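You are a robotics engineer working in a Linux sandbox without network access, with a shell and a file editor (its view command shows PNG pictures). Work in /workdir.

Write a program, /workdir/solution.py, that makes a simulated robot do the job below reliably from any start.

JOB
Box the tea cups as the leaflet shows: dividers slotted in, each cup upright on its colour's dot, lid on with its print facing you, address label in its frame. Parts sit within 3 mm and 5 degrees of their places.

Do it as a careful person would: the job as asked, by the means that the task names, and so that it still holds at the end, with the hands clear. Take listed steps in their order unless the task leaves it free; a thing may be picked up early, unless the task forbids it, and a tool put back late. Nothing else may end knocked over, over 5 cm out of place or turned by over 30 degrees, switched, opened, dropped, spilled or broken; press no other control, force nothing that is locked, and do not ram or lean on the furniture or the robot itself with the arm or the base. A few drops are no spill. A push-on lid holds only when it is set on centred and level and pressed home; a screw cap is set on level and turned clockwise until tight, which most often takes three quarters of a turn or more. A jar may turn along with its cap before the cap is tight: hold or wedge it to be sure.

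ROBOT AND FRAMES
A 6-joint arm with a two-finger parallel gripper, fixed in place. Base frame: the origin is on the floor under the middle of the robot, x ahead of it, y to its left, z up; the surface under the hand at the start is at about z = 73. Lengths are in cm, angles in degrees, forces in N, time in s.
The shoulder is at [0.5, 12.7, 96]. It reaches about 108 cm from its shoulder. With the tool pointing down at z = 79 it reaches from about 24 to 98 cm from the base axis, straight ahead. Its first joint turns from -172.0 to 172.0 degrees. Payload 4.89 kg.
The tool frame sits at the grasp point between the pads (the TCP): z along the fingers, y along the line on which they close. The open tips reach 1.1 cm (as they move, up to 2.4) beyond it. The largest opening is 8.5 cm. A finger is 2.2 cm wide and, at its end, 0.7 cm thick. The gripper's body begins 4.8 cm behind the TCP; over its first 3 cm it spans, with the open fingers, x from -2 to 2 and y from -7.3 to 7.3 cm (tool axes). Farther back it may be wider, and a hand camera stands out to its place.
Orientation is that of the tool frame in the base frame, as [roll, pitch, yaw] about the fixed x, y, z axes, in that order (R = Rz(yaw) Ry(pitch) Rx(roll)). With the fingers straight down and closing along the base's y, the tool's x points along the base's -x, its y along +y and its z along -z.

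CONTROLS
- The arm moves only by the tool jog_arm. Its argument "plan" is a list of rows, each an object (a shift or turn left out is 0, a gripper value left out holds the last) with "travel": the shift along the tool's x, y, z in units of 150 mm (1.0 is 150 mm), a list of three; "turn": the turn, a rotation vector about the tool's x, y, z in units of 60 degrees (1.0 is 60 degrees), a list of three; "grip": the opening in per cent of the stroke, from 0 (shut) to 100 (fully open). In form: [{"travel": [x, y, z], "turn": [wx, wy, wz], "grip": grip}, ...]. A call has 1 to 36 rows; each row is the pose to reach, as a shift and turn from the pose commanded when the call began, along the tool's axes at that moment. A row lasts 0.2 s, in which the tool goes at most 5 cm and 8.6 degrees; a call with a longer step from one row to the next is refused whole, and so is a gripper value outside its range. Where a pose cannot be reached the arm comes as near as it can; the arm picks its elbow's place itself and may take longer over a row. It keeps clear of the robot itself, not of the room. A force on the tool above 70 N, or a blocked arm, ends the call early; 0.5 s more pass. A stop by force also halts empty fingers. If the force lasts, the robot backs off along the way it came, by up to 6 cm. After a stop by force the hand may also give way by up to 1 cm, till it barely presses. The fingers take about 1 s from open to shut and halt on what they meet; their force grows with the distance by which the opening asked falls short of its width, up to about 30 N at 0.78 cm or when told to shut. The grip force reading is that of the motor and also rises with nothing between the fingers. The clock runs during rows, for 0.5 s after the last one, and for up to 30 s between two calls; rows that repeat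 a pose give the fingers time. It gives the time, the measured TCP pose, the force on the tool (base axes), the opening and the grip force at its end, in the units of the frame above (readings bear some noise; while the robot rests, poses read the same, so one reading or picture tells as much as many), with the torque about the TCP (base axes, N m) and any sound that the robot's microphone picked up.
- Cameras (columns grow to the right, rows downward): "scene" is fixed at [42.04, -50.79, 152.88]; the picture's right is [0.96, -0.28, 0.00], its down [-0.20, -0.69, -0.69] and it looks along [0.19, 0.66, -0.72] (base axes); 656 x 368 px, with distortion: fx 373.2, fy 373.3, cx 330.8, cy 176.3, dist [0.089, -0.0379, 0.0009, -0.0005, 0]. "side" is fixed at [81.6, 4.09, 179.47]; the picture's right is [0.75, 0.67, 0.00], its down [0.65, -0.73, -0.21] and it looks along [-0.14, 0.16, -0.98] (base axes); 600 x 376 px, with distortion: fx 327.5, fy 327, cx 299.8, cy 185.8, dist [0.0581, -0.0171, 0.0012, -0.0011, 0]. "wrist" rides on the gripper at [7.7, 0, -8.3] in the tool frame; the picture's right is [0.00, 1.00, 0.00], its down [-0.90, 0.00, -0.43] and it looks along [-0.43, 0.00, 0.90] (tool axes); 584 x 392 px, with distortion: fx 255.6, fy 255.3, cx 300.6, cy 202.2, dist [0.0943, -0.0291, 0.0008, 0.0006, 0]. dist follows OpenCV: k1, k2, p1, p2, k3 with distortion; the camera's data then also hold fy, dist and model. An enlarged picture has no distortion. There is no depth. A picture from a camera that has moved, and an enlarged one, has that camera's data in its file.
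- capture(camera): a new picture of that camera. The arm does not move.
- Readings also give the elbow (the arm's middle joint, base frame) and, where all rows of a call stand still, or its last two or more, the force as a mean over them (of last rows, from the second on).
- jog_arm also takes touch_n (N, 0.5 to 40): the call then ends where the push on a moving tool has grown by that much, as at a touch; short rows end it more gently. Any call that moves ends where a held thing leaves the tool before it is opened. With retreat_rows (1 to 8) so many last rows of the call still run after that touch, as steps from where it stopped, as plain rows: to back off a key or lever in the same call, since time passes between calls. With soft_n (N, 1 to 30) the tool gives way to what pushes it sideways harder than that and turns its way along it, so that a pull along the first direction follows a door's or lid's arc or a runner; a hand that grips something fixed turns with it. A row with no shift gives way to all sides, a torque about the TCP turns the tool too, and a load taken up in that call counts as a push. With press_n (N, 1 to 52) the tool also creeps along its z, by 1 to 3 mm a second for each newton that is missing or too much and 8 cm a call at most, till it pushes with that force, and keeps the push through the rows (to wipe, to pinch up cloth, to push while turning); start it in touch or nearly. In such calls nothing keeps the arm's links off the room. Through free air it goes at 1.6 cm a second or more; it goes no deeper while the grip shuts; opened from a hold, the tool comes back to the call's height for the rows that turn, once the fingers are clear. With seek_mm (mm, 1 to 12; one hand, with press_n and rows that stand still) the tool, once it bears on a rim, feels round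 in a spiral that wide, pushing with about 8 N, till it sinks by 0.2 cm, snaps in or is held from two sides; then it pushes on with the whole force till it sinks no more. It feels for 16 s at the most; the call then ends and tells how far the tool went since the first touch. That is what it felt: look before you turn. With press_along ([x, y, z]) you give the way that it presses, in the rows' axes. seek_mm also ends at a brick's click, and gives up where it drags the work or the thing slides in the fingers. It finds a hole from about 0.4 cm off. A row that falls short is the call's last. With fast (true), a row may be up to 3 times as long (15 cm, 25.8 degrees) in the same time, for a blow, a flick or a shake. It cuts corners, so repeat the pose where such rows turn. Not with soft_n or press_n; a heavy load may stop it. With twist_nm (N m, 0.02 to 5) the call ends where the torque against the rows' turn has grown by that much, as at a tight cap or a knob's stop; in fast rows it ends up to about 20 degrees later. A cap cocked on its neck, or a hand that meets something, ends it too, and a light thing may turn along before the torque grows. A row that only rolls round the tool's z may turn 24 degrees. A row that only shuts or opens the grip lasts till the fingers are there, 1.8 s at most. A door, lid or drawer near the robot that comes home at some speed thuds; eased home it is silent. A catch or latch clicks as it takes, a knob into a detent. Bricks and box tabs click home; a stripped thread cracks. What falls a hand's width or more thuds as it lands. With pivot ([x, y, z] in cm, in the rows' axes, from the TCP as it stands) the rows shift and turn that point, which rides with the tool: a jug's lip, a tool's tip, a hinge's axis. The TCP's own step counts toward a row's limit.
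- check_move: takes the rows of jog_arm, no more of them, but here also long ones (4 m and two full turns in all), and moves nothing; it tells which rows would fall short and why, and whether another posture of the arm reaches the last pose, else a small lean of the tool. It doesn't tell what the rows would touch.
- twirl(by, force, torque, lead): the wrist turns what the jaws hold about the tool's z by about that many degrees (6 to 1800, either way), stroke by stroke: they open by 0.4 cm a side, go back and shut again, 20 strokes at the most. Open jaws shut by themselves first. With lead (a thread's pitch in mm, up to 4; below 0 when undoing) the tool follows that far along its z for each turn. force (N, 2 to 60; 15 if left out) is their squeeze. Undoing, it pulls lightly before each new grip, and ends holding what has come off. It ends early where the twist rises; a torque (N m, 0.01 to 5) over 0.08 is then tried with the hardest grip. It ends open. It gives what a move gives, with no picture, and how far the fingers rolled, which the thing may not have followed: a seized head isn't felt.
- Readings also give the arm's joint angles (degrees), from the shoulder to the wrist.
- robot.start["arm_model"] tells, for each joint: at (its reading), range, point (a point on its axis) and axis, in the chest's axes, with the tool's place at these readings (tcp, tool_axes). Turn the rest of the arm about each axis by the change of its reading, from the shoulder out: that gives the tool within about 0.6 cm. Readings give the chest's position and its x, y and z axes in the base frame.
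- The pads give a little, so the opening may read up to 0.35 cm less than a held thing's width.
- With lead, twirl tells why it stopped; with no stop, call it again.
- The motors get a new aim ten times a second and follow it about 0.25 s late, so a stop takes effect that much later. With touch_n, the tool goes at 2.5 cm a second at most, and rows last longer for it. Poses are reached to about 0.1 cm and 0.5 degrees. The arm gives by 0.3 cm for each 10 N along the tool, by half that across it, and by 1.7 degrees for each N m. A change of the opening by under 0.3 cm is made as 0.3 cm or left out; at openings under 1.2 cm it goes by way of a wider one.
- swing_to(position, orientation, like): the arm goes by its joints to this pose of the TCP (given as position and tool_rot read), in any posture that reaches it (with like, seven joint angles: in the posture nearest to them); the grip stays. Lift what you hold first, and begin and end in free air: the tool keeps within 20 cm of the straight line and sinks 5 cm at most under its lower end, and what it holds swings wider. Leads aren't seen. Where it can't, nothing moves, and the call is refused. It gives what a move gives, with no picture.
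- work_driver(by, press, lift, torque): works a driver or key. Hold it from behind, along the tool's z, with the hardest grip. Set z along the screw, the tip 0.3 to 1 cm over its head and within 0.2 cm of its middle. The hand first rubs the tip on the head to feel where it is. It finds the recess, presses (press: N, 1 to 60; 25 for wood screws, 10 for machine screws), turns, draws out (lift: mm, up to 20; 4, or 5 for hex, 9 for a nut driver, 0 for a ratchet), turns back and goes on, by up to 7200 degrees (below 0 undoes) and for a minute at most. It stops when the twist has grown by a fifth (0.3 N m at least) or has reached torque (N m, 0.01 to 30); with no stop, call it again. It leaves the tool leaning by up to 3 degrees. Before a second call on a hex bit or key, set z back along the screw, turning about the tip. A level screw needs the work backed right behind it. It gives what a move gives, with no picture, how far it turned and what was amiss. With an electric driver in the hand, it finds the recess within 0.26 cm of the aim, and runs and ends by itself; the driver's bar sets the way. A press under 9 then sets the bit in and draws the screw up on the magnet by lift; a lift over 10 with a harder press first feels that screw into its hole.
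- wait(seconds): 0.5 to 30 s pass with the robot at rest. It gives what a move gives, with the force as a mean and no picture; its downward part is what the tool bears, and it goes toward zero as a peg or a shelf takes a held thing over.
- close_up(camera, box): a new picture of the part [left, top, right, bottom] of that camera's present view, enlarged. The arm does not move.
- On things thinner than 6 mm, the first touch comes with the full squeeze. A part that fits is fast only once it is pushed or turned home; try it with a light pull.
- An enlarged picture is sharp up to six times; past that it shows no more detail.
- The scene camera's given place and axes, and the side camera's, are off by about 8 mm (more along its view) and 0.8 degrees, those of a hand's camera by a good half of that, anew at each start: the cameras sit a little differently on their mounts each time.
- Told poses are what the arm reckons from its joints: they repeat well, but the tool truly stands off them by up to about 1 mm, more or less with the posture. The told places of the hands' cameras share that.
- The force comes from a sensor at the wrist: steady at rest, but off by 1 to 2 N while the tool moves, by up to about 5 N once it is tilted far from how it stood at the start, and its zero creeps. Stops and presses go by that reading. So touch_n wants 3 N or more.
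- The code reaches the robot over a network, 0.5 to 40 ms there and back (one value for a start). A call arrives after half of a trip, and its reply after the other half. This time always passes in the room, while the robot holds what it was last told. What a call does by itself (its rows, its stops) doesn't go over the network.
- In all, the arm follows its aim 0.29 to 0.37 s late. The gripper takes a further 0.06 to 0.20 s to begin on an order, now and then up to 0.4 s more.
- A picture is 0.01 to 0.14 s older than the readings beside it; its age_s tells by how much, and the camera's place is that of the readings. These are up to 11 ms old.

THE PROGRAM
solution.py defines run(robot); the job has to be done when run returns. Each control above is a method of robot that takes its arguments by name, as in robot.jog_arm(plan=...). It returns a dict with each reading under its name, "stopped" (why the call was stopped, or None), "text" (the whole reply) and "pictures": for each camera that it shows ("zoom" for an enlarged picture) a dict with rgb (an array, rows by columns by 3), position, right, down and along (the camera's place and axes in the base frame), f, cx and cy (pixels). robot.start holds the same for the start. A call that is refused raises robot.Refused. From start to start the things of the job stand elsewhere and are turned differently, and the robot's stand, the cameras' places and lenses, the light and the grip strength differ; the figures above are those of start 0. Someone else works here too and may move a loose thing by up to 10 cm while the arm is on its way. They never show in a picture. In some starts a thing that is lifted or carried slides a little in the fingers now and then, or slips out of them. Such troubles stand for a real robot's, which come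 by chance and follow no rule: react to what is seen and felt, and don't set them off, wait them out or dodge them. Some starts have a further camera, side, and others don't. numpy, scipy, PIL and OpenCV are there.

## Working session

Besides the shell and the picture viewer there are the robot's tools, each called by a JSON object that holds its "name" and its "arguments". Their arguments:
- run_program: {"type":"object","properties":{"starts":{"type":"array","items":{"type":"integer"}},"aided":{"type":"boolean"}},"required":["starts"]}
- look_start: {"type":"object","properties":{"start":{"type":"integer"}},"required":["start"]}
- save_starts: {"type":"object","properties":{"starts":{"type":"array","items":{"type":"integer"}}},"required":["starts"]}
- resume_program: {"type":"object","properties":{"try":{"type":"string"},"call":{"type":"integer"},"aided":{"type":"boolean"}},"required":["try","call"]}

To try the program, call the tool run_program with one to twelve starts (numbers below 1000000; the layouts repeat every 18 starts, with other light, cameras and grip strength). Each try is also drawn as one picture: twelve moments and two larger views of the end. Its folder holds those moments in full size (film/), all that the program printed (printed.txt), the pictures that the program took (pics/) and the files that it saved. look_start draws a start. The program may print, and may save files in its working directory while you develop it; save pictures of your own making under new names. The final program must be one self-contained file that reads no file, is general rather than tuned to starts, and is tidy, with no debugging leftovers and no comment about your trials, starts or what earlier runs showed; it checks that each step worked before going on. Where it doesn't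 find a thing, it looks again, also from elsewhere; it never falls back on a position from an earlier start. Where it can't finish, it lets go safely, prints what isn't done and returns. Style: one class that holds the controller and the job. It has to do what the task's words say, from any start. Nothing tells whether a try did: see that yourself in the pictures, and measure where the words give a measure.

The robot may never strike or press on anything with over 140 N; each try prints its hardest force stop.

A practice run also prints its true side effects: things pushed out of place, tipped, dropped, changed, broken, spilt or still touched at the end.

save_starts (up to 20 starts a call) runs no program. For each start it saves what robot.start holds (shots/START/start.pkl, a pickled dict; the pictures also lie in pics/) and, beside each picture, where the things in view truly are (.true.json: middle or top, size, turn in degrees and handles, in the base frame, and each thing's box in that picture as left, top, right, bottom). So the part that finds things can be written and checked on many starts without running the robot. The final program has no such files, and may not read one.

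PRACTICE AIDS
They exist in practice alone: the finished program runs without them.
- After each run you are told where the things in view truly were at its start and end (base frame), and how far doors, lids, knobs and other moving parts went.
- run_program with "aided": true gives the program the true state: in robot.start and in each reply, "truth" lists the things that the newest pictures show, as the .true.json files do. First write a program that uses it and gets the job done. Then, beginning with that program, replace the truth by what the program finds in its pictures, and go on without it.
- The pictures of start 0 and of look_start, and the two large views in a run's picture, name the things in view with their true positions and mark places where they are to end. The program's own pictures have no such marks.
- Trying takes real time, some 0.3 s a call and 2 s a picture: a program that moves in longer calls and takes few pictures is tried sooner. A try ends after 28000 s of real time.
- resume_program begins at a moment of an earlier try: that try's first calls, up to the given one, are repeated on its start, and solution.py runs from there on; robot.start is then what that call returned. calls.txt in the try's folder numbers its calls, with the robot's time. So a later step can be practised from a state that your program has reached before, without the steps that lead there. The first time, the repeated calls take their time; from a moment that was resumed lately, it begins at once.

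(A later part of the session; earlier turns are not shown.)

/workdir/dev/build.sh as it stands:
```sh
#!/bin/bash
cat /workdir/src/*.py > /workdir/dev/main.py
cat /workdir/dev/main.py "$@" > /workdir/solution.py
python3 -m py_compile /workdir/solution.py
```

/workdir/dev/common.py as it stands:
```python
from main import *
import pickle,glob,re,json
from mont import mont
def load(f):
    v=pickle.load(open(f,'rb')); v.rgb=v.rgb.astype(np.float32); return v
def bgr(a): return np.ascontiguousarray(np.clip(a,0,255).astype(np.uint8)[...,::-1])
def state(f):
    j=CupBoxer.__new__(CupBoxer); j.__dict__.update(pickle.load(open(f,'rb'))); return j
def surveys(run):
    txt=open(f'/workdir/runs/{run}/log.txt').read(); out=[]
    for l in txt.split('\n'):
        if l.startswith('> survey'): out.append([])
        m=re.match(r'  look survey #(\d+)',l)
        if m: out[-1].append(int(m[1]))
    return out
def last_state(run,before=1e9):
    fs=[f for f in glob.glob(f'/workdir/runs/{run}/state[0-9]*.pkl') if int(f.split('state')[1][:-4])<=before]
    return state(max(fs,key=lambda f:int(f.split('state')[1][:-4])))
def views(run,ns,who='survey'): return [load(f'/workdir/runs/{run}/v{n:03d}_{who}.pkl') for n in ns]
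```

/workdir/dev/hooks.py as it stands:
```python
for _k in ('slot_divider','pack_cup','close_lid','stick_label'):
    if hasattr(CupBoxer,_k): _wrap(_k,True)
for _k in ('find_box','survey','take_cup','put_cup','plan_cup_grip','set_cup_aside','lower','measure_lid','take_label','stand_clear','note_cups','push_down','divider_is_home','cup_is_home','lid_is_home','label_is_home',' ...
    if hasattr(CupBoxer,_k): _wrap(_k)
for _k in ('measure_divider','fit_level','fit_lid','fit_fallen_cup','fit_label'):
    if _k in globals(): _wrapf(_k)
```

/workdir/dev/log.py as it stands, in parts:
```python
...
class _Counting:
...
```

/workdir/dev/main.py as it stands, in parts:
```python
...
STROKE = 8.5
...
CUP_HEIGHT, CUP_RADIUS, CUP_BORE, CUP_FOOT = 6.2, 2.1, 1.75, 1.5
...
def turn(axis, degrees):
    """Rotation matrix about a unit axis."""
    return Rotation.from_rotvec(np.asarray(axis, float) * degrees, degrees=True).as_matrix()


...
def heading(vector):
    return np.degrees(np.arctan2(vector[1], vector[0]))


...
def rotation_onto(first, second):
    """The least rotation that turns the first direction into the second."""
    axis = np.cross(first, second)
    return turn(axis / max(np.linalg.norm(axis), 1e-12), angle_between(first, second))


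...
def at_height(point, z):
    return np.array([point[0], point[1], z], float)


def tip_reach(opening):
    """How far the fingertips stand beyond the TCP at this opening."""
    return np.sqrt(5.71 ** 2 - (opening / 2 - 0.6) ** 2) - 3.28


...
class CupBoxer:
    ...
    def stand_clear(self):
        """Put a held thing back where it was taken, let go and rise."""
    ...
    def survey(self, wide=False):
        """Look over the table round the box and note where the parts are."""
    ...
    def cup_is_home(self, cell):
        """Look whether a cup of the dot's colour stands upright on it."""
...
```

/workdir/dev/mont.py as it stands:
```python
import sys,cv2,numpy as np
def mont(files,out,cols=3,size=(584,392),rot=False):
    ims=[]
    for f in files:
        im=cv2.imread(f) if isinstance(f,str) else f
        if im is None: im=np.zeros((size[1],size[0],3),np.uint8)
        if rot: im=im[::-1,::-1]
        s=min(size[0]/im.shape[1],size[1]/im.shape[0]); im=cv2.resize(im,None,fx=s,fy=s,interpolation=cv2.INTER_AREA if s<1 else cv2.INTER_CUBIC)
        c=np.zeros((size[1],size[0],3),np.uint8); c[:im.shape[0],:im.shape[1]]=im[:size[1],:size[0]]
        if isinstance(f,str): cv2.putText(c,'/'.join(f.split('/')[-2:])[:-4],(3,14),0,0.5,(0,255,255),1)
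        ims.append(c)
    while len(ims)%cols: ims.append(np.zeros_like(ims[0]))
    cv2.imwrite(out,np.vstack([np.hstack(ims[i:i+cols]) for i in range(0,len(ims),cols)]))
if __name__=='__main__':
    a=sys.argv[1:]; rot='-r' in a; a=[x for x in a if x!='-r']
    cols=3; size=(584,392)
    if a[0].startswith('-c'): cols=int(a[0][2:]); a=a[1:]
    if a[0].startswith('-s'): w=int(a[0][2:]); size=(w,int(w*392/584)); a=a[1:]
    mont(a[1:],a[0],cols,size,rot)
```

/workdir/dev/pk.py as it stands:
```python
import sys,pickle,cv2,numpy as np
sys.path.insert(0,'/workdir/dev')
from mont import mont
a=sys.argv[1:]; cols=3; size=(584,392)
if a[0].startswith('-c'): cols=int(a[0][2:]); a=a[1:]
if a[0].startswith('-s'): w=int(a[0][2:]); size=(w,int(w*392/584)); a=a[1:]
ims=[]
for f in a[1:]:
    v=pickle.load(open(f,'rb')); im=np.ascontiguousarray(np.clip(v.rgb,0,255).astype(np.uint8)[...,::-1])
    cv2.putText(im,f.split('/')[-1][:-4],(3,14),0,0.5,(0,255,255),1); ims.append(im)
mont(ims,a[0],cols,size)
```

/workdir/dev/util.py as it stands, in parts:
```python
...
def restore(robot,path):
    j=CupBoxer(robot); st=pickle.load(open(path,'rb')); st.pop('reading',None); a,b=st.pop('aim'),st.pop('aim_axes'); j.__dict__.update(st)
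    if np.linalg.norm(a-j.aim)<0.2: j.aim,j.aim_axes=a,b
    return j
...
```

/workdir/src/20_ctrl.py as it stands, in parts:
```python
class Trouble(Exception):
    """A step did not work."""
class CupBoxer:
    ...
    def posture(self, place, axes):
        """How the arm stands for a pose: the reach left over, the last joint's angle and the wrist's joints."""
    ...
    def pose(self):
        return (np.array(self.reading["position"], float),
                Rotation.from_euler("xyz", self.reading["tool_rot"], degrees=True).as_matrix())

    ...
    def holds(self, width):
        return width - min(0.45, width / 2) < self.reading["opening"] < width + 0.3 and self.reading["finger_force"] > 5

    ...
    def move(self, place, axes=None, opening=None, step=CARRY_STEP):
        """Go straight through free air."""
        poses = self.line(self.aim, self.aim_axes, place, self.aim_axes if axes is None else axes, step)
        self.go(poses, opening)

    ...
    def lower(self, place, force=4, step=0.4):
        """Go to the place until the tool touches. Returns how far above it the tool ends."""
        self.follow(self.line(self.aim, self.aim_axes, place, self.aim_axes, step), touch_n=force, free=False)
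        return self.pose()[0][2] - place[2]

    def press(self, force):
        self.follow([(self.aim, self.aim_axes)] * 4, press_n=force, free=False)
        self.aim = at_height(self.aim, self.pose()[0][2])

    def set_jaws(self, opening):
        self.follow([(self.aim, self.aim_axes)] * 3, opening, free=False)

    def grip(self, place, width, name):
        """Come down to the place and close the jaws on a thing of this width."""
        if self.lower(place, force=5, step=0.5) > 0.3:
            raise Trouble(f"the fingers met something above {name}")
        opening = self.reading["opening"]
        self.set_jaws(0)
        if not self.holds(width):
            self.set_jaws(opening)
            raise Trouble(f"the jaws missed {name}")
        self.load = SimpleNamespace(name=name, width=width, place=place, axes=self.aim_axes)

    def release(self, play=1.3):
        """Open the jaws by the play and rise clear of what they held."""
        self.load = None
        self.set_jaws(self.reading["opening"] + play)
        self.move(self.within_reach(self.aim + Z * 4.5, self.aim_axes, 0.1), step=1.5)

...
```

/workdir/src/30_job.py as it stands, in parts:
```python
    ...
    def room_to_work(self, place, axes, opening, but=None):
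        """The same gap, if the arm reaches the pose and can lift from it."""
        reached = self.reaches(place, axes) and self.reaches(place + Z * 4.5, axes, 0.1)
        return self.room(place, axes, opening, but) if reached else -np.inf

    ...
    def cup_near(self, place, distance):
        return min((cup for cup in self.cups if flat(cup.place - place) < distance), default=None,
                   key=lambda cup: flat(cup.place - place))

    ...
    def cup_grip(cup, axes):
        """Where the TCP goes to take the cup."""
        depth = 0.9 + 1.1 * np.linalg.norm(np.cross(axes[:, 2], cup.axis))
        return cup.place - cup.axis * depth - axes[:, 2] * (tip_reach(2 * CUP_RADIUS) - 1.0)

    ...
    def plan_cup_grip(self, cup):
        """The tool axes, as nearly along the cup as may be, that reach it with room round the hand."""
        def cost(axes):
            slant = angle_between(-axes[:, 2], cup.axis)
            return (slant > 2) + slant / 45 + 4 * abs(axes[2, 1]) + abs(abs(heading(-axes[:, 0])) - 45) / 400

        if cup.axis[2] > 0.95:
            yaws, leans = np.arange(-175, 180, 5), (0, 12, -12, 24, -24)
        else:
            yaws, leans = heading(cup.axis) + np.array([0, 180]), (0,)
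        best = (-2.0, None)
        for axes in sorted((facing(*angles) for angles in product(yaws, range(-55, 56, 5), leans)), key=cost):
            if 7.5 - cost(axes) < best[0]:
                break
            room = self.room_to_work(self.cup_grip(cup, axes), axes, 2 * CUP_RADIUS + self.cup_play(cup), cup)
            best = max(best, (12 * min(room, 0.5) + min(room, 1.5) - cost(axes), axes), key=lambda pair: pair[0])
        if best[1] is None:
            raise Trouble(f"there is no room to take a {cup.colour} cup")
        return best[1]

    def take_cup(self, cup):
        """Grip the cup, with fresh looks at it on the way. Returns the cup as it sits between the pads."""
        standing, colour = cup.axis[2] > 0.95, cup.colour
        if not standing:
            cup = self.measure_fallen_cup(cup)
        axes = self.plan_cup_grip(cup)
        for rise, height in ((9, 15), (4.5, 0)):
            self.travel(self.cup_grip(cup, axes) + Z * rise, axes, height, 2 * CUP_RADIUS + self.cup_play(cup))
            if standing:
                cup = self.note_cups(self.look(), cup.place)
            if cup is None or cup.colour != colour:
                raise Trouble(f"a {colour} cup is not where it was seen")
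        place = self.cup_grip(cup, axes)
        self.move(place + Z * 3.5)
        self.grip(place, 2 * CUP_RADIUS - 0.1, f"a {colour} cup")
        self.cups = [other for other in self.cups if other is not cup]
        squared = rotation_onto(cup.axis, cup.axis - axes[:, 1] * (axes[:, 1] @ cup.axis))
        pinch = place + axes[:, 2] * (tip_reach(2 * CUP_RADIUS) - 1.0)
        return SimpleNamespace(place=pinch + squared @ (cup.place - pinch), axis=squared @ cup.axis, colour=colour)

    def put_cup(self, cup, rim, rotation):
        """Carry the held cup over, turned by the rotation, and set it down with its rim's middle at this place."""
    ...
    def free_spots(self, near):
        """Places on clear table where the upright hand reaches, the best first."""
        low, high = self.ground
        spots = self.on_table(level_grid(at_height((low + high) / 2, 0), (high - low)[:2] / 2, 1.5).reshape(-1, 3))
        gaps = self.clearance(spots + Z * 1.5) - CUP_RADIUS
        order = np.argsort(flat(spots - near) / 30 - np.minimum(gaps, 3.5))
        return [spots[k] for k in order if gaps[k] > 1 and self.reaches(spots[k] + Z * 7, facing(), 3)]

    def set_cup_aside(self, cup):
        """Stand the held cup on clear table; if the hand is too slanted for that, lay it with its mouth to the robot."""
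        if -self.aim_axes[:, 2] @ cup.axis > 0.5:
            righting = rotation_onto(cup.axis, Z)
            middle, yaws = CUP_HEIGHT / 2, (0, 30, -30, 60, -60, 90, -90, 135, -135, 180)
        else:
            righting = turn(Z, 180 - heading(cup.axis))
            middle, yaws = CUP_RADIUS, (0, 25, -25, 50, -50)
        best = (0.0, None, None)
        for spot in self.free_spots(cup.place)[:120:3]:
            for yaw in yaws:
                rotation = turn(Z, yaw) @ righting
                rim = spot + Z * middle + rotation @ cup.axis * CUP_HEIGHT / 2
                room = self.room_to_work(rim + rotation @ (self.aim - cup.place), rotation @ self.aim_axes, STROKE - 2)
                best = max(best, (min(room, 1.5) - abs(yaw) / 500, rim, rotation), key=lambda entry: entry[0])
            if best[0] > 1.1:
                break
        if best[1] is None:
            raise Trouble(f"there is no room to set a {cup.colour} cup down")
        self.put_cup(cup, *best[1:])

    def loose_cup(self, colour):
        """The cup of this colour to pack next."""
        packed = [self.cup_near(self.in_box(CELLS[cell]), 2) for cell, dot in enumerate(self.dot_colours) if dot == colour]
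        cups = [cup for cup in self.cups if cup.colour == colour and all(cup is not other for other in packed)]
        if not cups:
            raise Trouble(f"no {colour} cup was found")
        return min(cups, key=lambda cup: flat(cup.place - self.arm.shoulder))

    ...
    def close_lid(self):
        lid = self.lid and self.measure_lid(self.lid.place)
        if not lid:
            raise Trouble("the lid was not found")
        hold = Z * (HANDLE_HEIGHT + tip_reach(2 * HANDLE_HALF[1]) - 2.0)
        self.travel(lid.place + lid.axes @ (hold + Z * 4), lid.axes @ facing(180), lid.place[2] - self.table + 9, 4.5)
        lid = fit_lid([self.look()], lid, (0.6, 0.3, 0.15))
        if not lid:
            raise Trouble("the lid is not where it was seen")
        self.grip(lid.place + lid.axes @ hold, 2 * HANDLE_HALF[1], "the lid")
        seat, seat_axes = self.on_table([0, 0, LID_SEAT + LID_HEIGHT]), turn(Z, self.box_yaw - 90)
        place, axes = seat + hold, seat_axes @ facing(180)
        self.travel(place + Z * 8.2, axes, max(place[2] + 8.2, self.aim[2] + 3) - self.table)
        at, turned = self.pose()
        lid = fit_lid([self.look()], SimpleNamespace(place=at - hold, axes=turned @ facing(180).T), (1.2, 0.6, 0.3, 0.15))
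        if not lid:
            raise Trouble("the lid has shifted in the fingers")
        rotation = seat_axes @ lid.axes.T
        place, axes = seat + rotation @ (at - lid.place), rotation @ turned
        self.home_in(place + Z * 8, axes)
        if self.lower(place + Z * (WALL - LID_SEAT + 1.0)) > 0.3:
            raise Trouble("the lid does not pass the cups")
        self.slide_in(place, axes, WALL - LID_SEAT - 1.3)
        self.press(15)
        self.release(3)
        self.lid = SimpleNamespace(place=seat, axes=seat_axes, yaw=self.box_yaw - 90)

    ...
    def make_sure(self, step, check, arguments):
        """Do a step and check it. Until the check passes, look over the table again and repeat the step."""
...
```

```bash
cd /workdir && python3 dev/pk.py -c2 -s700 v/m.png runs/022_start15/v331_*.pkl runs/022_start15/v333_*.pkl runs/022_start5/v269_*.pkl runs/022_start5/v271_*.pkl; python3 dev/mont.py -c2 -s800 v/n.png runs/024_start15/pics/000_scene.png runs/024_start15/pics/000_side.png
```

```text
(no output)
```

View /workdir/v/n.png

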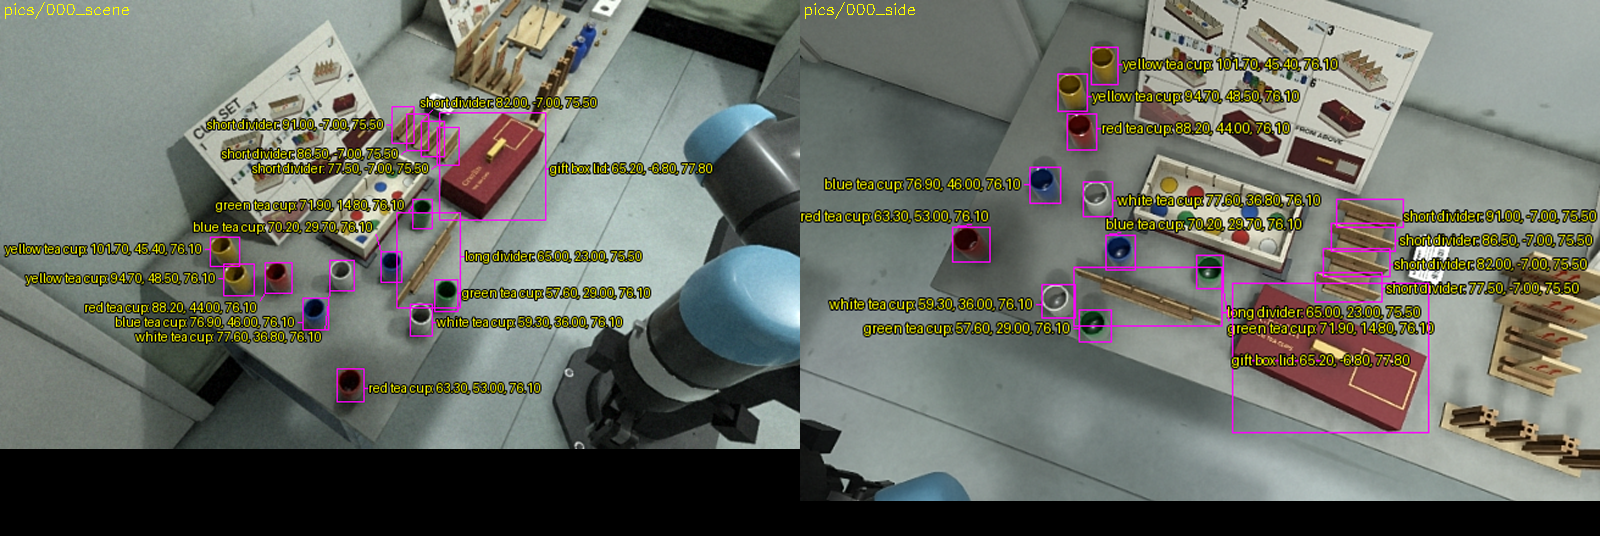

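```bash
cd /workdir && python3 - <<'EOF'
p='src/20_ctrl.py'; s=open(p).read()
a=s.index('    def press(self, force):'); b=s.index('    def set_jaws(self, opening):')
s=s[:a]+s[b:]
a=s.index('    def grip(self, place, width, name):'); b=s.index('    def release(self')
s=s[:a]+'''    def grip(self, place, width, name, askew=0.0):
        """Come down to the place and close the jaws on a thing of this width.

        A thing that may sit askew, and so much wider, is raised a little so that the pads can square it up.
        """
        if self.lower(place, force=5, step=0.5) > 0.3:
            raise Trouble(f"the fingers met something above {name}")
        opening = self.reading["opening"]
        self.set_jaws(0)
        if askew and width - 0.45 < self.reading["opening"] < width + askew:
            self.aim = self.pose()[0]
            self.move(self.aim + Z, step=0.2)
        if not self.holds(width):
            self.lower(place)
            self.set_jaws(opening)
            raise Trouble(f"the jaws missed {name}")
        self.load = SimpleNamespace(name=name, width=width, place=place, axes=self.aim_axes)

'''+s[b:]
open(p,'w').write(s)
p='src/30_job.py'; s=open(p).read()
s=s.replace('''        self.press(15)
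''','''        self.lower(self.aim - Z * 3.5, 15, 0.3)
''')
s=s.replace('''        self.grip(place, 2 * CUP_RADIUS - 0.1, f"a {colour} cup")
''','''        self.grip(place, 2 * CUP_RADIUS - 0.1, f"a {colour} cup", round(3 * abs(axes[2, 1]), 1))
''')
s=s.replace('''        pinch = place + axes[:, 2] * (tip_reach(2 * CUP_RADIUS) - 1.0)
        return SimpleNamespace(place=pinch + squared @ (cup.place - pinch), axis=squared @ cup.axis, colour=colour)
''','''        pinch = axes[:, 2] * (tip_reach(2 * CUP_RADIUS) - 1.0)
        rim = self.aim + pinch + squared @ (cup.place - place - pinch)
        return SimpleNamespace(place=rim, axis=squared @ cup.axis, colour=colour)
''')
a=s.index('    def set_cup_aside(self, cup):'); b=s.index('    def loose_cup(self')
s=s[:a]+'''    def set_cup_aside(self, cup):
        """Stand the held cup on clear table; if the hand is too slanted for that, lay it with its mouth to the robot."""
        spots = self.free_spots(cup.place)[:120:3]
        for righting, middle, yaws in (
                (rotation_onto(cup.axis, Z), CUP_HEIGHT / 2, (0, 30, -30, 60, -60, 90, -90, 135, -135, 180)),
                (turn(Z, 180 - heading(cup.axis)), CUP_RADIUS, (0, 25, -25, 50, -50))):
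            best = (0.3, None, None)
            for spot, yaw in product(spots, yaws):
                rotation = turn(Z, yaw) @ righting
                rim = spot + Z * middle + rotation @ cup.axis * CUP_HEIGHT / 2
                room = self.room_to_work(rim + rotation @ (self.aim - cup.place), rotation @ self.aim_axes, STROKE - 2)
                best = max(best, (min(room, 1.5) - abs(yaw) / 500, rim, rotation), key=lambda entry: entry[0])
                if best[0] > 1.2:
                    break
            if best[1] is not None:
                self.put_cup(cup, *best[1:])
                return
        raise Trouble(f"there is no room to set a {cup.colour} cup down")

'''+s[b:]
s=s.replace('product(yaws, range(-55, 56, 5), leans)','product(yaws, range(-65, 66, 5), leans)')
open(p,'w').write(s)
EOF
dev/build.sh; cat > dev/h2.py <<'EOF'
from common import *
import time
j=last_state('022_start15',329); cup=j.cup_near(np.array([101.8,45.3,0]),3)
for xy in ((101.8,45.3),(102.5,47.2),(103.5,47.2),(100,52),(104,42)):
    cup.place=at_height(xy,cup.place[2]); t=time.time()
    try:
        a=j.plan_cup_grip(cup); g=j.cup_grip(cup,a); print(xy,Rotation.from_matrix(a*[-1,1,-1]).as_euler('ZXY',degrees=True).round(),j.room_to_work(g,a,6,cup),j.posture(g,a).spare,time.time()-t)
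    except Trouble as e: print(xy,e,time.time()-t)
EOF
cd dev; python3 h2.py; cat > l1.py <<'EOF'
def run(robot):
    j=restore(_Counting(robot,329),'/workdir/runs/022_start15/state329.pkl')
    j.make_sure(j.pack_cup,j.cup_is_home,[7]); print('done')
EOF
cd ..; dev/build.sh dev/log.py dev/util.py dev/l1.py
```

```text
(101.8, 45.3) [-20.  24. -40.] 0.6435813992634131 0.40009541388990044 2.2594497203826904
(102.5, 47.2) there is no room to take a yellow cup 1.7205555438995361
(103.5, 47.2) there is no room to take a yellow cup 1.3312411308288574
(100, 52) there is no room to take a yellow cup 1.7018568515777588
(104, 42) there is no room to take a yellow cup 1.9748649597167969
```

{"name": "resume_program", "arguments": {"try": "022_start15", "call": 329}}

```text
start 15: the program ran to its end; ended at 720 s after 26 calls; force stops 0; side effects: none; picture: runs/025_start15/film.png
truly, at the start (base frame, cm): long divider middle [65.0, 23.0, 75.5], turned -90.0 degrees; short divider middle [77.5, -7.0, 75.5], turned -90.0 degrees; short divider middle [82.0, -7.0, 75.5], turned -90.0 degrees; short divider middle [86.5, -7.0, 75.5], turned -90.0 degrees; short divider middle [91.0, -7.0, 75.5], turned -90.0 degrees; blue tea cup middle [70.2, 29.7, 76.1], turned -113.0 degrees; green tea cup middle [71.9, 14.8, 76.1], turned 52.0 degrees; yellow tea cup middle [101.7, 45.4, 76.1], turned -54.0 degrees; red tea cup middle [63.3, 53.0, 76.1], turned 28.0 degrees; white tea cup middle [77.6, 36.8, 76.1], turned 147.0 degrees; yellow tea cup middle [94.7, 48.5, 76.1], turned 105.0 degrees; red tea cup middle [88.2, 44.0, 76.1], turned 175.0 degrees; white tea cup middle [59.3, 36.0, 76.1], turned 154.0 degrees; blue tea cup middle [76.9, 46.0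, 76.1], turned -98.0 degrees; green tea cup middle [57.6, 29.0, 76.1], turned 110.0 degrees; gift box lid middle [65.2, -6.8, 77.8], turned -95.0 degrees
truly, at the end (base frame, cm): long divider middle [82.6, 17.1, 76.2], turned -90.0 degrees; short divider middle [82.6, 24.4, 76.2], turned 0.0 degrees; short divider middle [82.6, 19.5, 76.2], turned 0.0 degrees; short divider middle [82.5, 9.7, 76.2], turned 0.0 degrees; short divider middle [82.5, 14.6, 76.2], turned 0.0 degrees; blue tea cup middle [85.0, 12.2, 77.3], turned -114.0 degrees; green tea cup middle [71.9, 14.8, 76.1], turned 52.0 degrees; yellow tea cup middle [80.1, 17.1, 77.3], turned -56.0 degrees; red tea cup middle [85.0, 22.0, 77.3], turned 32.0 degrees; white tea cup middle [80.1, 7.3, 77.3], turned 147.0 degrees; yellow tea cup middle [84.9, 26.8, 77.3], turned 165.0 degrees; red tea cup middle [80.1, 12.2, 77.3], turned 145.0 degrees; white tea cup middle [85.0, 17.1, 77.3], turned 154.0 degrees; blue tea cup middle [76.9, 46.0, 76.1], turned -98.0 degrees; green tea cup middle [85.0, 7.3, 77.3], turned 97.0 degrees; gift box lid middle [65.2, -6.8, 77.8], turned -95.0 degrees
done
```

```bash
cd /workdir && grep -n 'set_cup_aside\|slipped\|^> pack_cup\|jaws missed' runs/025_start15/log.txt | cut -c1-200; for r in 018_start0 018_start12 018_start4 017_start8; do echo == $r; cat runs/$r/printed.txt | head -8 | cut -c1-150; grep -n '^> pack_cup\|^!! put_cup\|^!! take_cup' runs/$r/log.txt | cut -d: -f2 | tr '\n' ';'; echo; done; cd dev; python3 -c "
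from common import *
for r in ('018_start0','017_start8'): print(vars(last_state(r)).keys())"
```

```text
1:> pack_cup 7 #329
20:> set_cup_aside {place=[101.82, 44.56, 80.27] axis=[-0.14, -0.38, 0.91] colour=yellow} #337
== 018_start0
!! take_cup #188 a white cup is not where it was seen
!! not home cup_is_home #192
!! take_cup #238 a white cup is not where it was seen
!! not home cup_is_home #242
!! put_cup #280 a white cup slipped out of the fingers
!! not home cup_is_home #284
!! pack_cup #300 no white cup was found
!! not home cup_is_home #304
> pack_cup 0 #159;> pack_cup 1 #173;> pack_cup 2 #186;!! take_cup a white cup is not where it was seen;> pack_cup 2 #208;> pack_cup 3 #222;> pack_cup 4 #236;!! take_cup a white cup is not where it was seen;> pack_cup 4 #258;> pack_cup 5 #271;!! put_cup a white cup slipped out of the fingers;> pack_cup 5 #300;> pack_cup 5 #334;> pack_cup 5 #354;> pack_cup 5 #388;
== 018_start12
!! put_cup #182 a yellow cup slipped out of the fingers
!! not home cup_is_home #186
!! put_cup #235 a white cup did not go down
!! not home cup_is_home #246
!! put_cup #271 a white cup did not go down
!! not home cup_is_home #281
!! put_cup #320 a white cup did not go down
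!! not home cup_is_home #331
> pack_cup 0 #118;> pack_cup 1 #132;> pack_cup 2 #145;> pack_cup 3 #159;> pack_cup 4 #173;!! put_cup a yellow cup slipped out of the fingers;> pack_cup 4 #202;> pack_cup 5 #226;!! put_cup a white cup did not go down;> pack_cup 5 #262;!! put_cup a white cup did not go down;> pack_cup 5 #311;!! put_cup a white cup did not go down;> pack_cup 5 #347;!! put_cup a white cup did not go down;> pack_cup 5 #396;!! put_cup a white cup did not go down;
== 018_start4
!! slot_divider #108 a divider slipped out of the fingers
!! not home divider_is_home #111
!! put_cup #284 a green cup slipped out of the fingers
!! not home cup_is_home #288
!! pack_cup #304 no green cup was found
!! not home cup_is_home #308
!! pack_cup #338 no green cup was found
!! not home cup_is_home #342
> pack_cup 0 #143;> pack_cup 1 #157;> pack_cup 2 #171;> pack_cup 3 #184;> pack_cup 4 #198;> pack_cup 5 #212;> pack_cup 6 #237;> pack_cup 7 #251;> pack_cup 8 #275;!! put_cup a green cup slipped out of the fingers;> pack_cup 8 #304;> pack_cup 8 #338;> pack_cup 8 #358;> pack_cup 8 #392;
== 017_start8
!! slot_divider #93 a move ended early (stopped in row 2: the held thing left the tool; the commanded pose is now the measured one)
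!! put_cup #273 a move ended early (stopped in row 5: the held thing left the tool; the commanded pose is now the measured one)
!! pack_cup #321 a blue cup was not found
!! pack_cup #369 a blue cup was not found
!! pack_cup #417 a blue cup was not found
Traceback (most recent call last):
> pack_cup 0 #124;> pack_cup 1 #138;> pack_cup 2 #152;> pack_cup 3 #166;> pack_cup 4 #180;> pack_cup 5 #194;> pack_cup 6 #208;> pack_cup 7 #222;> pack_cup 8 #250;> pack_cup 9 #264;!! put_cup a move ended early (stopped in row 5;> pack_cup 9 #275;> pack_cup 9 #323;> pack_cup 9 #371;
dict_keys(['reading', 'aim', 'aim_axes', 'mount', 'balance', 'table', 'box', 'box_axes', 'box_yaw', 'dot_colours', 'lid', 'label', 'leaflet', 'ground', 'load', 'cups', 'dividers', 'racks', 'arm'])
dict_keys(['reading', 'aim', 'aim_axes', 'mount', 'balance', 'table', 'box', 'box_axes', 'lid', 'label', 'leaflet', 'cups', 'dividers', 'arm', 'box_yaw', 'dot_colours'])
```

```bash
cd /workdir && for x in "018_start0 280" "018_start12 182" "018_start4 284"; do set -- $x; grep "^$2 " runs/$1/calls.txt; done; cat > dev/l1.py <<'EOF'
def run(robot):
    cases=[('018_start0',280,271,5),('018_start12',182,173,4),('018_start4',284,275,8)]
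    def tm(c): return [float(l.split()[1]) for l in open('/workdir/runs/%s/calls.txt'%c[0]) if l.startswith('%d '%c[1])][0]
    run_,n,st,cell=min(cases,key=lambda c:abs(tm(c)-robot.start['t']))
    j=restore(_Counting(robot,n),'/workdir/runs/%s/state%d.pkl'%(run_,st))
    j.stand_clear(); j.cup_is_home(cell); j.survey()
    try:
        for c in range(cell,min(cell+2,10)): j.make_sure(j.pack_cup,j.cup_is_home,[c]); print('done',c)
    except Trouble as e: print('stopped',e)
EOF
dev/build.sh dev/log.py dev/util.py dev/l1.py
```

```text
280 529.6 s jog_arm
182 378.9 s jog_arm
284 592.5 s jog_arm
```

{"name": "resume_program", "arguments": {"try": "018_start0", "call": 280}}

```text
start 0: the program ran to its end; ended at 823 s after 162 calls; force stops 0; side effects: none; picture: runs/026_start0/film.png
truly, at the start (base frame, cm): long divider middle [55.0, 18.0, 75.5], turned -90.0 degrees; short divider middle [67.5, -12.0, 75.5], turned -90.0 degrees; short divider middle [72.0, -12.0, 75.5], turned -90.0 degrees; short divider middle [76.5, -12.0, 75.5], turned -90.0 degrees; short divider middle [81.0, -12.0, 75.5], turned -90.0 degrees; blue tea cup middle [61.6, 8.8, 76.1], turned 17.0 degrees; green tea cup middle [62.6, 32.5, 76.1], turned -168.0 degrees; yellow tea cup middle [60.2, 24.6, 76.1], turned 45.0 degrees; red tea cup middle [54.4, 36.4, 76.1], turned -79.0 degrees; white tea cup middle [67.7, 50.1, 76.1], turned 64.0 degrees; yellow tea cup middle [71.0, 30.6, 76.1], turned 104.0 degrees; red tea cup middle [48.1, 27.6, 76.1], turned -131.0 degrees; white tea cup middle [88.9, 45.8, 76.1], turned -142.0 degrees; blue tea cup middle [59.2, 45.9, 76.1], turned 154.0 degrees; green tea cup middle [80.8, 34.0, 76.1], turned -167.0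 degrees; gift box lid middle [55.2, -13.0, 77.8], turned -84.0 degrees
truly, at the end (base frame, cm): long divider middle [72.4, 12.1, 76.2], turned -90.0 degrees; short divider middle [72.5, 4.7, 76.2], turned 0.0 degrees; short divider middle [72.5, 9.7, 76.2], turned 0.0 degrees; short divider middle [72.4, 19.4, 76.2], turned 0.0 degrees; short divider middle [72.5, 14.6, 76.2], turned 0.0 degrees; blue tea cup middle [74.9, 7.3, 77.3], turned -4.0 degrees; green tea cup middle [74.9, 2.3, 77.3], turned -168.0 degrees; yellow tea cup middle [74.9, 22.0, 77.3], turned 45.0 degrees; red tea cup middle [54.4, 36.4, 76.1], turned -79.0 degrees; white tea cup middle [74.9, 12.1, 77.3], turned 63.0 degrees; yellow tea cup middle [71.0, 30.6, 76.1], turned 104.0 degrees; red tea cup middle [74.9, 17.1, 77.3], turned -131.0 degrees; white tea cup middle [91.0, 40.2, 75.0], turned -154.0 degrees; blue tea cup middle [59.2, 45.9, 76.1], turned 154.0 degrees; green tea cup middle [80.8, 34.0, 76.1], turned -167.0 degrees; gift box lid middle [55.2, -13.0, 77.8], turned -84.0 degrees
!! not home cup_is_home #284
!! plan_cup_grip #306 there is no room to take a white cup
!! not home cup_is_home #310
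!! plan_cup_grip #332 there is no room to take a white cup
!! not home cup_is_home #336
!! plan_cup_grip #372 there is no room to take a white cup
!! not home cup_is_home #376
!! plan_cup_grip #398 there is no room to take a white cup
!! not home cup_is_home #402
!! plan_cup_grip #438 there is no room to take a white cup
!! not home cup_is_home #442
stopped there is no room to take a white cup
```

{"name": "resume_program", "arguments": {"try": "018_start12", "call": 182}}

```text
start 12: the program ran to its end; ended at 714 s after 182 calls; force stops 0; side effects: none; picture: runs/027_start12/film.png
truly, at the start (base frame, cm): long divider middle [70.0, 28.0, 75.5], turned -90.0 degrees; short divider middle [82.5, -2.0, 75.5], turned -90.0 degrees; short divider middle [87.0, -2.0, 75.5], turned -90.0 degrees; short divider middle [91.5, -2.0, 75.5], turned -90.0 degrees; short divider middle [96.0, -2.0, 75.5], turned -90.0 degrees; blue tea cup middle [76.9, 20.2, 76.1], turned -165.0 degrees; green tea cup middle [76.2, 51.7, 76.1], turned 70.0 degrees; yellow tea cup middle [63.0, 55.9, 76.1], turned 158.0 degrees; red tea cup middle [62.8, 43.3, 76.1], turned -25.0 degrees; white tea cup middle [65.5, 33.1, 76.1], turned 45.0 degrees; yellow tea cup middle [89.7, 42.5, 76.1], turned 167.0 degrees; red tea cup middle [70.5, 58.5, 76.1], turned 92.0 degrees; white tea cup middle [78.1, 59.5, 76.1], turned 177.0 degrees; blue tea cup middle [90.5, 57.2, 76.1], turned 50.0 degrees; green tea cup middle [69.8, 52.3, 76.1], turned 7.0 degrees; gift box lid middle [72.1, 0.2, 77.8], turned -94.0 degrees
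truly, at the end (base frame, cm): long divider middle [87.6, 22.0, 76.2], turned -90.0 degrees; short divider middle [87.6, 29.4, 76.2], turned 0.0 degrees; short divider middle [87.6, 19.6, 76.2], turned 0.0 degrees; short divider middle [87.6, 14.6, 76.2], turned 0.0 degrees; short divider middle [87.5, 24.5, 76.2], turned 0.0 degrees; blue tea cup middle [89.9, 17.2, 77.3], turned 165.0 degrees; green tea cup middle [76.3, 51.7, 76.1], turned 69.0 degrees; yellow tea cup middle [68.8, 52.5, 75.0], turned -116.0 degrees; red tea cup middle [90.0, 26.9, 77.3], turned -25.0 degrees; white tea cup middle [90.0, 22.1, 77.3], turned 51.0 degrees; yellow tea cup middle [89.7, 42.5, 76.1], turned 167.0 degrees; red tea cup middle [70.5, 58.5, 76.1], turned 92.0 degrees; white tea cup middle [78.1, 59.5, 76.1], turned 177.0 degrees; blue tea cup middle [90.5, 57.2, 76.1], turned 50.0 degrees; green tea cup middle [89.9, 12.3, 77.3], turned 17.0 degrees; gift box lid middle [72.1, 0.2, 77.8], turned -94.0 degrees
!! not home cup_is_home #186
!! take_cup #212 the fingers met something above a yellow cup
!! not home cup_is_home #216
!! take_cup #242 the fingers met something above a yellow cup
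!! not home cup_is_home #246
!! take_cup #286 the fingers met something above a yellow cup
!! not home cup_is_home #290
!! take_cup #316 the fingers met something above a yellow cup
!! not home cup_is_home #320
!! take_cup #360 the fingers met something above a yellow cup
!! not home cup_is_home #364
stopped the fingers met something above a yellow cup
```

{"name": "resume_program", "arguments": {"try": "018_start4", "call": 284}}

```text
start 4: the program ran to its end; ended at 717 s after 62 calls; force stops 0; side effects: none; picture: runs/028_start4/film.png
truly, at the start (base frame, cm): long divider middle [65.0, 23.0, 75.5], turned -90.0 degrees; short divider middle [77.5, -7.0, 75.5], turned -90.0 degrees; short divider middle [82.0, -7.0, 75.5], turned -90.0 degrees; short divider middle [86.5, -7.0, 75.5], turned -90.0 degrees; short divider middle [91.0, -7.0, 75.5], turned -90.0 degrees; blue tea cup middle [56.6, 40.1, 76.1], turned -115.0 degrees; green tea cup middle [56.5, 31.5, 76.1], turned -55.0 degrees; yellow tea cup middle [66.0, 53.4, 76.1], turned -13.0 degrees; red tea cup middle [58.9, 20.1, 76.1], turned -171.0 degrees; white tea cup middle [84.4, 49.0, 76.1], turned 82.0 degrees; yellow tea cup middle [96.8, 40.0, 76.1], turned 89.0 degrees; red tea cup middle [70.6, 44.5, 76.1], turned 44.0 degrees; white tea cup middle [71.3, 25.1, 76.1], turned -164.0 degrees; blue tea cup middle [77.7, 37.7, 76.1], turned 83.0 degrees; green tea cup middle [63.9, 47.3, 76.1], turned -87.0 degrees; gift box lid middle [65.8, -12.0, 77.8], turned 105.0 degrees
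truly, at the end (base frame, cm): long divider middle [82.5, 17.0, 76.2], turned -90.0 degrees; short divider middle [82.6, 24.4, 76.2], turned 0.0 degrees; short divider middle [82.6, 19.4, 76.2], turned 0.0 degrees; short divider middle [82.5, 9.7, 76.2], turned 0.0 degrees; short divider middle [82.5, 14.6, 76.2], turned 0.0 degrees; blue tea cup middle [85.0, 12.2, 77.3], turned -115.0 degrees; green tea cup middle [85.0, 7.3, 77.3], turned -55.0 degrees; yellow tea cup middle [84.9, 26.8, 77.3], turned -13.0 degrees; red tea cup middle [85.0, 22.0, 77.3], turned -171.0 degrees; white tea cup middle [80.0, 7.3, 77.3], turned 82.0 degrees; yellow tea cup middle [80.0, 17.1, 77.3], turned 89.0 degrees; red tea cup middle [80.1, 12.2, 77.3], turned 44.0 degrees; white tea cup middle [85.0, 17.1, 77.3], turned 177.0 degrees; blue tea cup middle [80.1, 26.9, 77.3], turned 83.0 degrees; green tea cup middle [80.1, 22.0, 77.3], turned -77.0 degrees; gift box lid middle [65.8, -12.0, 77.8], turned 105.0 degrees
!! not home cup_is_home #288
done 8
done 9
```

```bash
cd /workdir && for r in 026_start0 027_start12 028_start4; do echo == $r; grep -v '^    #\|look\|note_cups\|^   < .*axis=\[0.0, 0.0, 1.0\]' runs/$r/log.txt | cut -c1-190 | sed -n 4,34p; done; grep -A3 -B3 -m1 'fingers met' runs/027_start12/log.txt | cut -c1-200; python3 dev/pk.py -c3 -s580 v/m.png $(for r in 026_start0 027_start12 028_start4; do ls runs/$r/v*measure_fallen_cup.pkl | head -3; done)
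```

```text
== 026_start0
> survey #284
  = fit_fallen_cup {place=[92.38, 37.56, 74.97] axis=[0.47, -0.88, -0.04] colour=white share=0.74}
   < {place=[92.38, 37.56, 74.97] axis=[0.47, -0.88, -0.04] colour=white share=0.74}
   < {place=[54.36, 15.25, 77.43] yaw=90.00 length=25.00 score=0.58}
   < {place=[77.04, -10.43, 77.43] yaw=92.00 length=10.30 score=0.50}
   < {place=[72.96, -10.55, 77.43] yaw=92.00 length=10.30 score=0.46}
   < {place=[81.24, -10.55, 77.43] yaw=90.00 length=10.30 score=0.45}
   < {place=[55.27, -12.87, 79.85] yaw=276.00 score=1.46 axes=R[0.0, 0.0, -84.0]}
   < {place=[76.17, -23.12, 76.6] yaw=0.00 score=1.16}
   < {place=[83.77, 4.13, 73.45] yaw=2.00 score=0.88}
> pack_cup 5 #300
> take_cup {place=[92.38, 37.56, 74.97] axis=[0.47, -0.88, -0.04] colour=white share=0.74} #300
> measure_fallen_cup {place=[92.38, 37.56, 74.97] axis=[0.47, -0.88, -0.04] colour=white share=0.74} #300
  = fit_fallen_cup {place=[92.28, 37.52, 75.26] axis=[0.44, -0.9, 0.05] colour=white share=0.61}
< measure_fallen_cup {place=[92.28, 37.52, 75.26] axis=[0.44, -0.9, 0.05] colour=white share=0.61}
> plan_cup_grip {place=[92.28, 37.52, 75.26] axis=[0.44, -0.9, 0.05] colour=white share=0.61} #306
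!! plan_cup_grip there is no room to take a white cup
!! take_cup there is no room to take a white cup
!! pack_cup there is no room to take a white cup
> stand_clear #306
> cup_is_home 5 #307
< cup_is_home False
> survey #310
  = fit_fallen_cup {place=[92.36, 37.55, 74.99] axis=[0.47, -0.88, -0.03] colour=white share=0.75}
   < {place=[92.36, 37.55, 74.99] axis=[0.47, -0.88, -0.03] colour=white share=0.75}
   < {place=[55.32, 15.25, 77.43] yaw=90.00 length=25.00 score=0.57}
   < {place=[77.16, -10.55, 77.43] yaw=90.00 length=10.30 score=0.51}
   < {place=[72.96, -10.55, 77.43] yaw=92.00 length=10.30 score=0.48}
   < {place=[55.27, -12.87, 79.85] yaw=276.00 score=1.39 axes=R[0.0, 0.0, -84.0]}
   < {place=[76.17, -23.12, 76.6] yaw=0.00 score=1.17}
   < {place=[83.77, 4.13, 73.45] yaw=2.00 score=0.88}
== 027_start12
> survey #186
  = fit_fallen_cup {place=[71.66, 51.4, 74.66] axis=[0.92, -0.38, -0.09] colour=yellow share=0.63}
   < {place=[71.66, 51.4, 74.66] axis=[0.92, -0.38, -0.09] colour=yellow share=0.63}
   < {place=[69.23, 25.03, 77.44] yaw=90.00 length=25.00 score=0.55}
   < {place=[94.55, -0.65, 77.44] yaw=90.00 length=10.30 score=0.62}
   < {place=[90.35, -0.65, 77.44] yaw=90.00 length=10.30 score=0.60}
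   < {place=[81.95, -0.65, 77.44] yaw=90.00 length=10.30 score=0.58}
   < {place=[86.15, -0.65, 77.44] yaw=90.00 length=10.30 score=0.57}
   < {place=[72.01, 0.28, 79.86] yaw=267.00 score=1.70 axes=R[0.0, 0.0, -93.0]}
   < {place=[91.16, -13.22, 76.61] yaw=0.00 score=1.15}
   < {place=[98.76, 21.78, 73.46] yaw=0.00 score=0.83}
> pack_cup 4 #202
> take_cup {place=[71.66, 51.4, 74.66] axis=[0.92, -0.38, -0.09] colour=yellow share=0.63} #202
> measure_fallen_cup {place=[71.66, 51.4, 74.66] axis=[0.92, -0.38, -0.09] colour=yellow share=0.63} #202
  = fit_fallen_cup {place=[71.51, 51.28, 75.3] axis=[0.91, -0.42, -0.04] colour=yellow share=0.61}
< measure_fallen_cup {place=[71.51, 51.28, 75.3] axis=[0.91, -0.42, -0.04] colour=yellow share=0.61}
> plan_cup_grip {place=[71.51, 51.28, 75.3] axis=[0.91, -0.42, -0.04] colour=yellow share=0.61} #208
< plan_cup_grip R[180.0, -40.0, 155.0]
> lower [70.63, 51.69, 76.3] #211
< lower 1.44
!! take_cup the fingers met something above a yellow cup
!! pack_cup the fingers met something above a yellow cup
> stand_clear #212
> cup_is_home 4 #213
< cup_is_home False
> survey #216
  = fit_fallen_cup {place=[71.65, 51.41, 74.54] axis=[0.92, -0.38, -0.09] colour=yellow share=0.67}
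   < {place=[71.65, 51.41, 74.54] axis=[0.92, -0.38, -0.09] colour=yellow share=0.67}
   < {place=[69.23, 31.75, 77.44] yaw=94.00 length=10.30 score=0.62}
   < {place=[94.55, -0.65, 77.44] yaw=90.00 length=10.30 score=0.62}
   < {place=[90.35, -0.53, 77.44] yaw=90.00 length=10.30 score=0.59}
== 028_start4
> survey #288
  = fit_fallen_cup {place=[57.82, 39.71, 75.04] axis=[-0.65, -0.76, -0.01] colour=green share=0.60}
   < {place=[57.82, 39.71, 75.04] axis=[-0.65, -0.76, -0.01] colour=green share=0.60}
   < {place=[65.37, 20.0, 77.49] yaw=90.00 length=25.00 score=0.58}
   < {place=[89.73, -5.68, 77.49] yaw=90.00 length=10.30 score=0.61}
   < {place=[85.53, -5.68, 77.49] yaw=90.00 length=10.30 score=0.53}
   < {place=[77.13, -5.68, 77.49] yaw=90.00 length=10.30 score=0.45}
   < {place=[65.82, -12.0, 79.91] yaw=105.00 score=1.57 axes=R[0.0, 0.0, 105.0]}
   < {place=[86.07, -18.25, 76.66] yaw=0.00 score=1.18}
   < {place=[93.32, 11.5, 73.51] yaw=0.00 score=0.85}
> pack_cup 8 #304
> take_cup {place=[57.82, 39.71, 75.04] axis=[-0.65, -0.76, -0.01] colour=green share=0.60} #304
> measure_fallen_cup {place=[57.82, 39.71, 75.04] axis=[-0.65, -0.76, -0.01] colour=green share=0.60} #304
  = fit_fallen_cup {place=[57.63, 39.71, 75.88] axis=[-0.65, -0.76, 0.06] colour=green share=0.59}
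< measure_fallen_cup {place=[57.63, 39.71, 75.88] axis=[-0.65, -0.76, 0.06] colour=green share=0.59}
> plan_cup_grip {place=[57.63, 39.71, 75.88] axis=[-0.65, -0.76, 0.06] colour=green share=0.59} #310
< plan_cup_grip R[-180.0, 50.0, -130.0]
> lower [58.02, 40.18, 76.58] #313
< lower 0.02
< take_cup {place=[57.63, 39.71, 75.88] axis=[-0.65, -0.76, 0.06] colour=green}
> set_cup_aside {place=[57.63, 39.71, 75.88] axis=[-0.65, -0.76, 0.06] colour=green} #315
> put_cup {place=[57.63, 39.71, 75.88] axis=[-0.65, -0.76, 0.06] colour=green} [58.79, 39.71, 79.21] R[-86.0, 40.0, -38.0] #315
> lower [59.27, 40.26, 78.34] #316
< lower 0.59
> take_cup {place=[58.79, 39.71, 79.21] axis=[0.0, 0.0, 1.0] colour=green} #319
> plan_cup_grip {place=[58.79, 39.71, 79.21] axis=[0.0, 0.0, 1.0] colour=green} #319
< plan_cup_grip R[180.0, 0.0, 135.0]
> lower [58.6, 39.34, 79.54] #324
< lower 0.00
< take_cup {place=[58.6, 39.34, 79.21] axis=[0.0, 0.0, 1.0] colour=green}
> put_cup {place=[58.6, 39.34, 79.21] axis=[0.0, 0.0, 1.0] colour=green} [80.12, 21.9, 80.51] R[0.0, 0.0, -0.0] #326
> lower [70.63, 51.69, 76.3] #211
    #212 t 434.0 8 {'touch_n': 5} [70.69, 51.74, 77.74] [179.8, -39.8, 155.3] F [-1.5, -0.5, 2.1] M [0.06, -0.3, -0.12] o 6.05 0.1 stopped in row 7: the force on the tool changed by as much as was ask
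< lower 1.44
!! take_cup the fingers met something above a yellow cup
!! pack_cup the fingers met something above a yellow cup
> stand_clear #212
    #213 t 437.2 13  [69.73, 50.95, 88.97] [179.9, -39.9, 155.1] F [-1.4, -0.6, 1.0] M [0.07, -0.21, -0.13] o 6.05 0.0 
```

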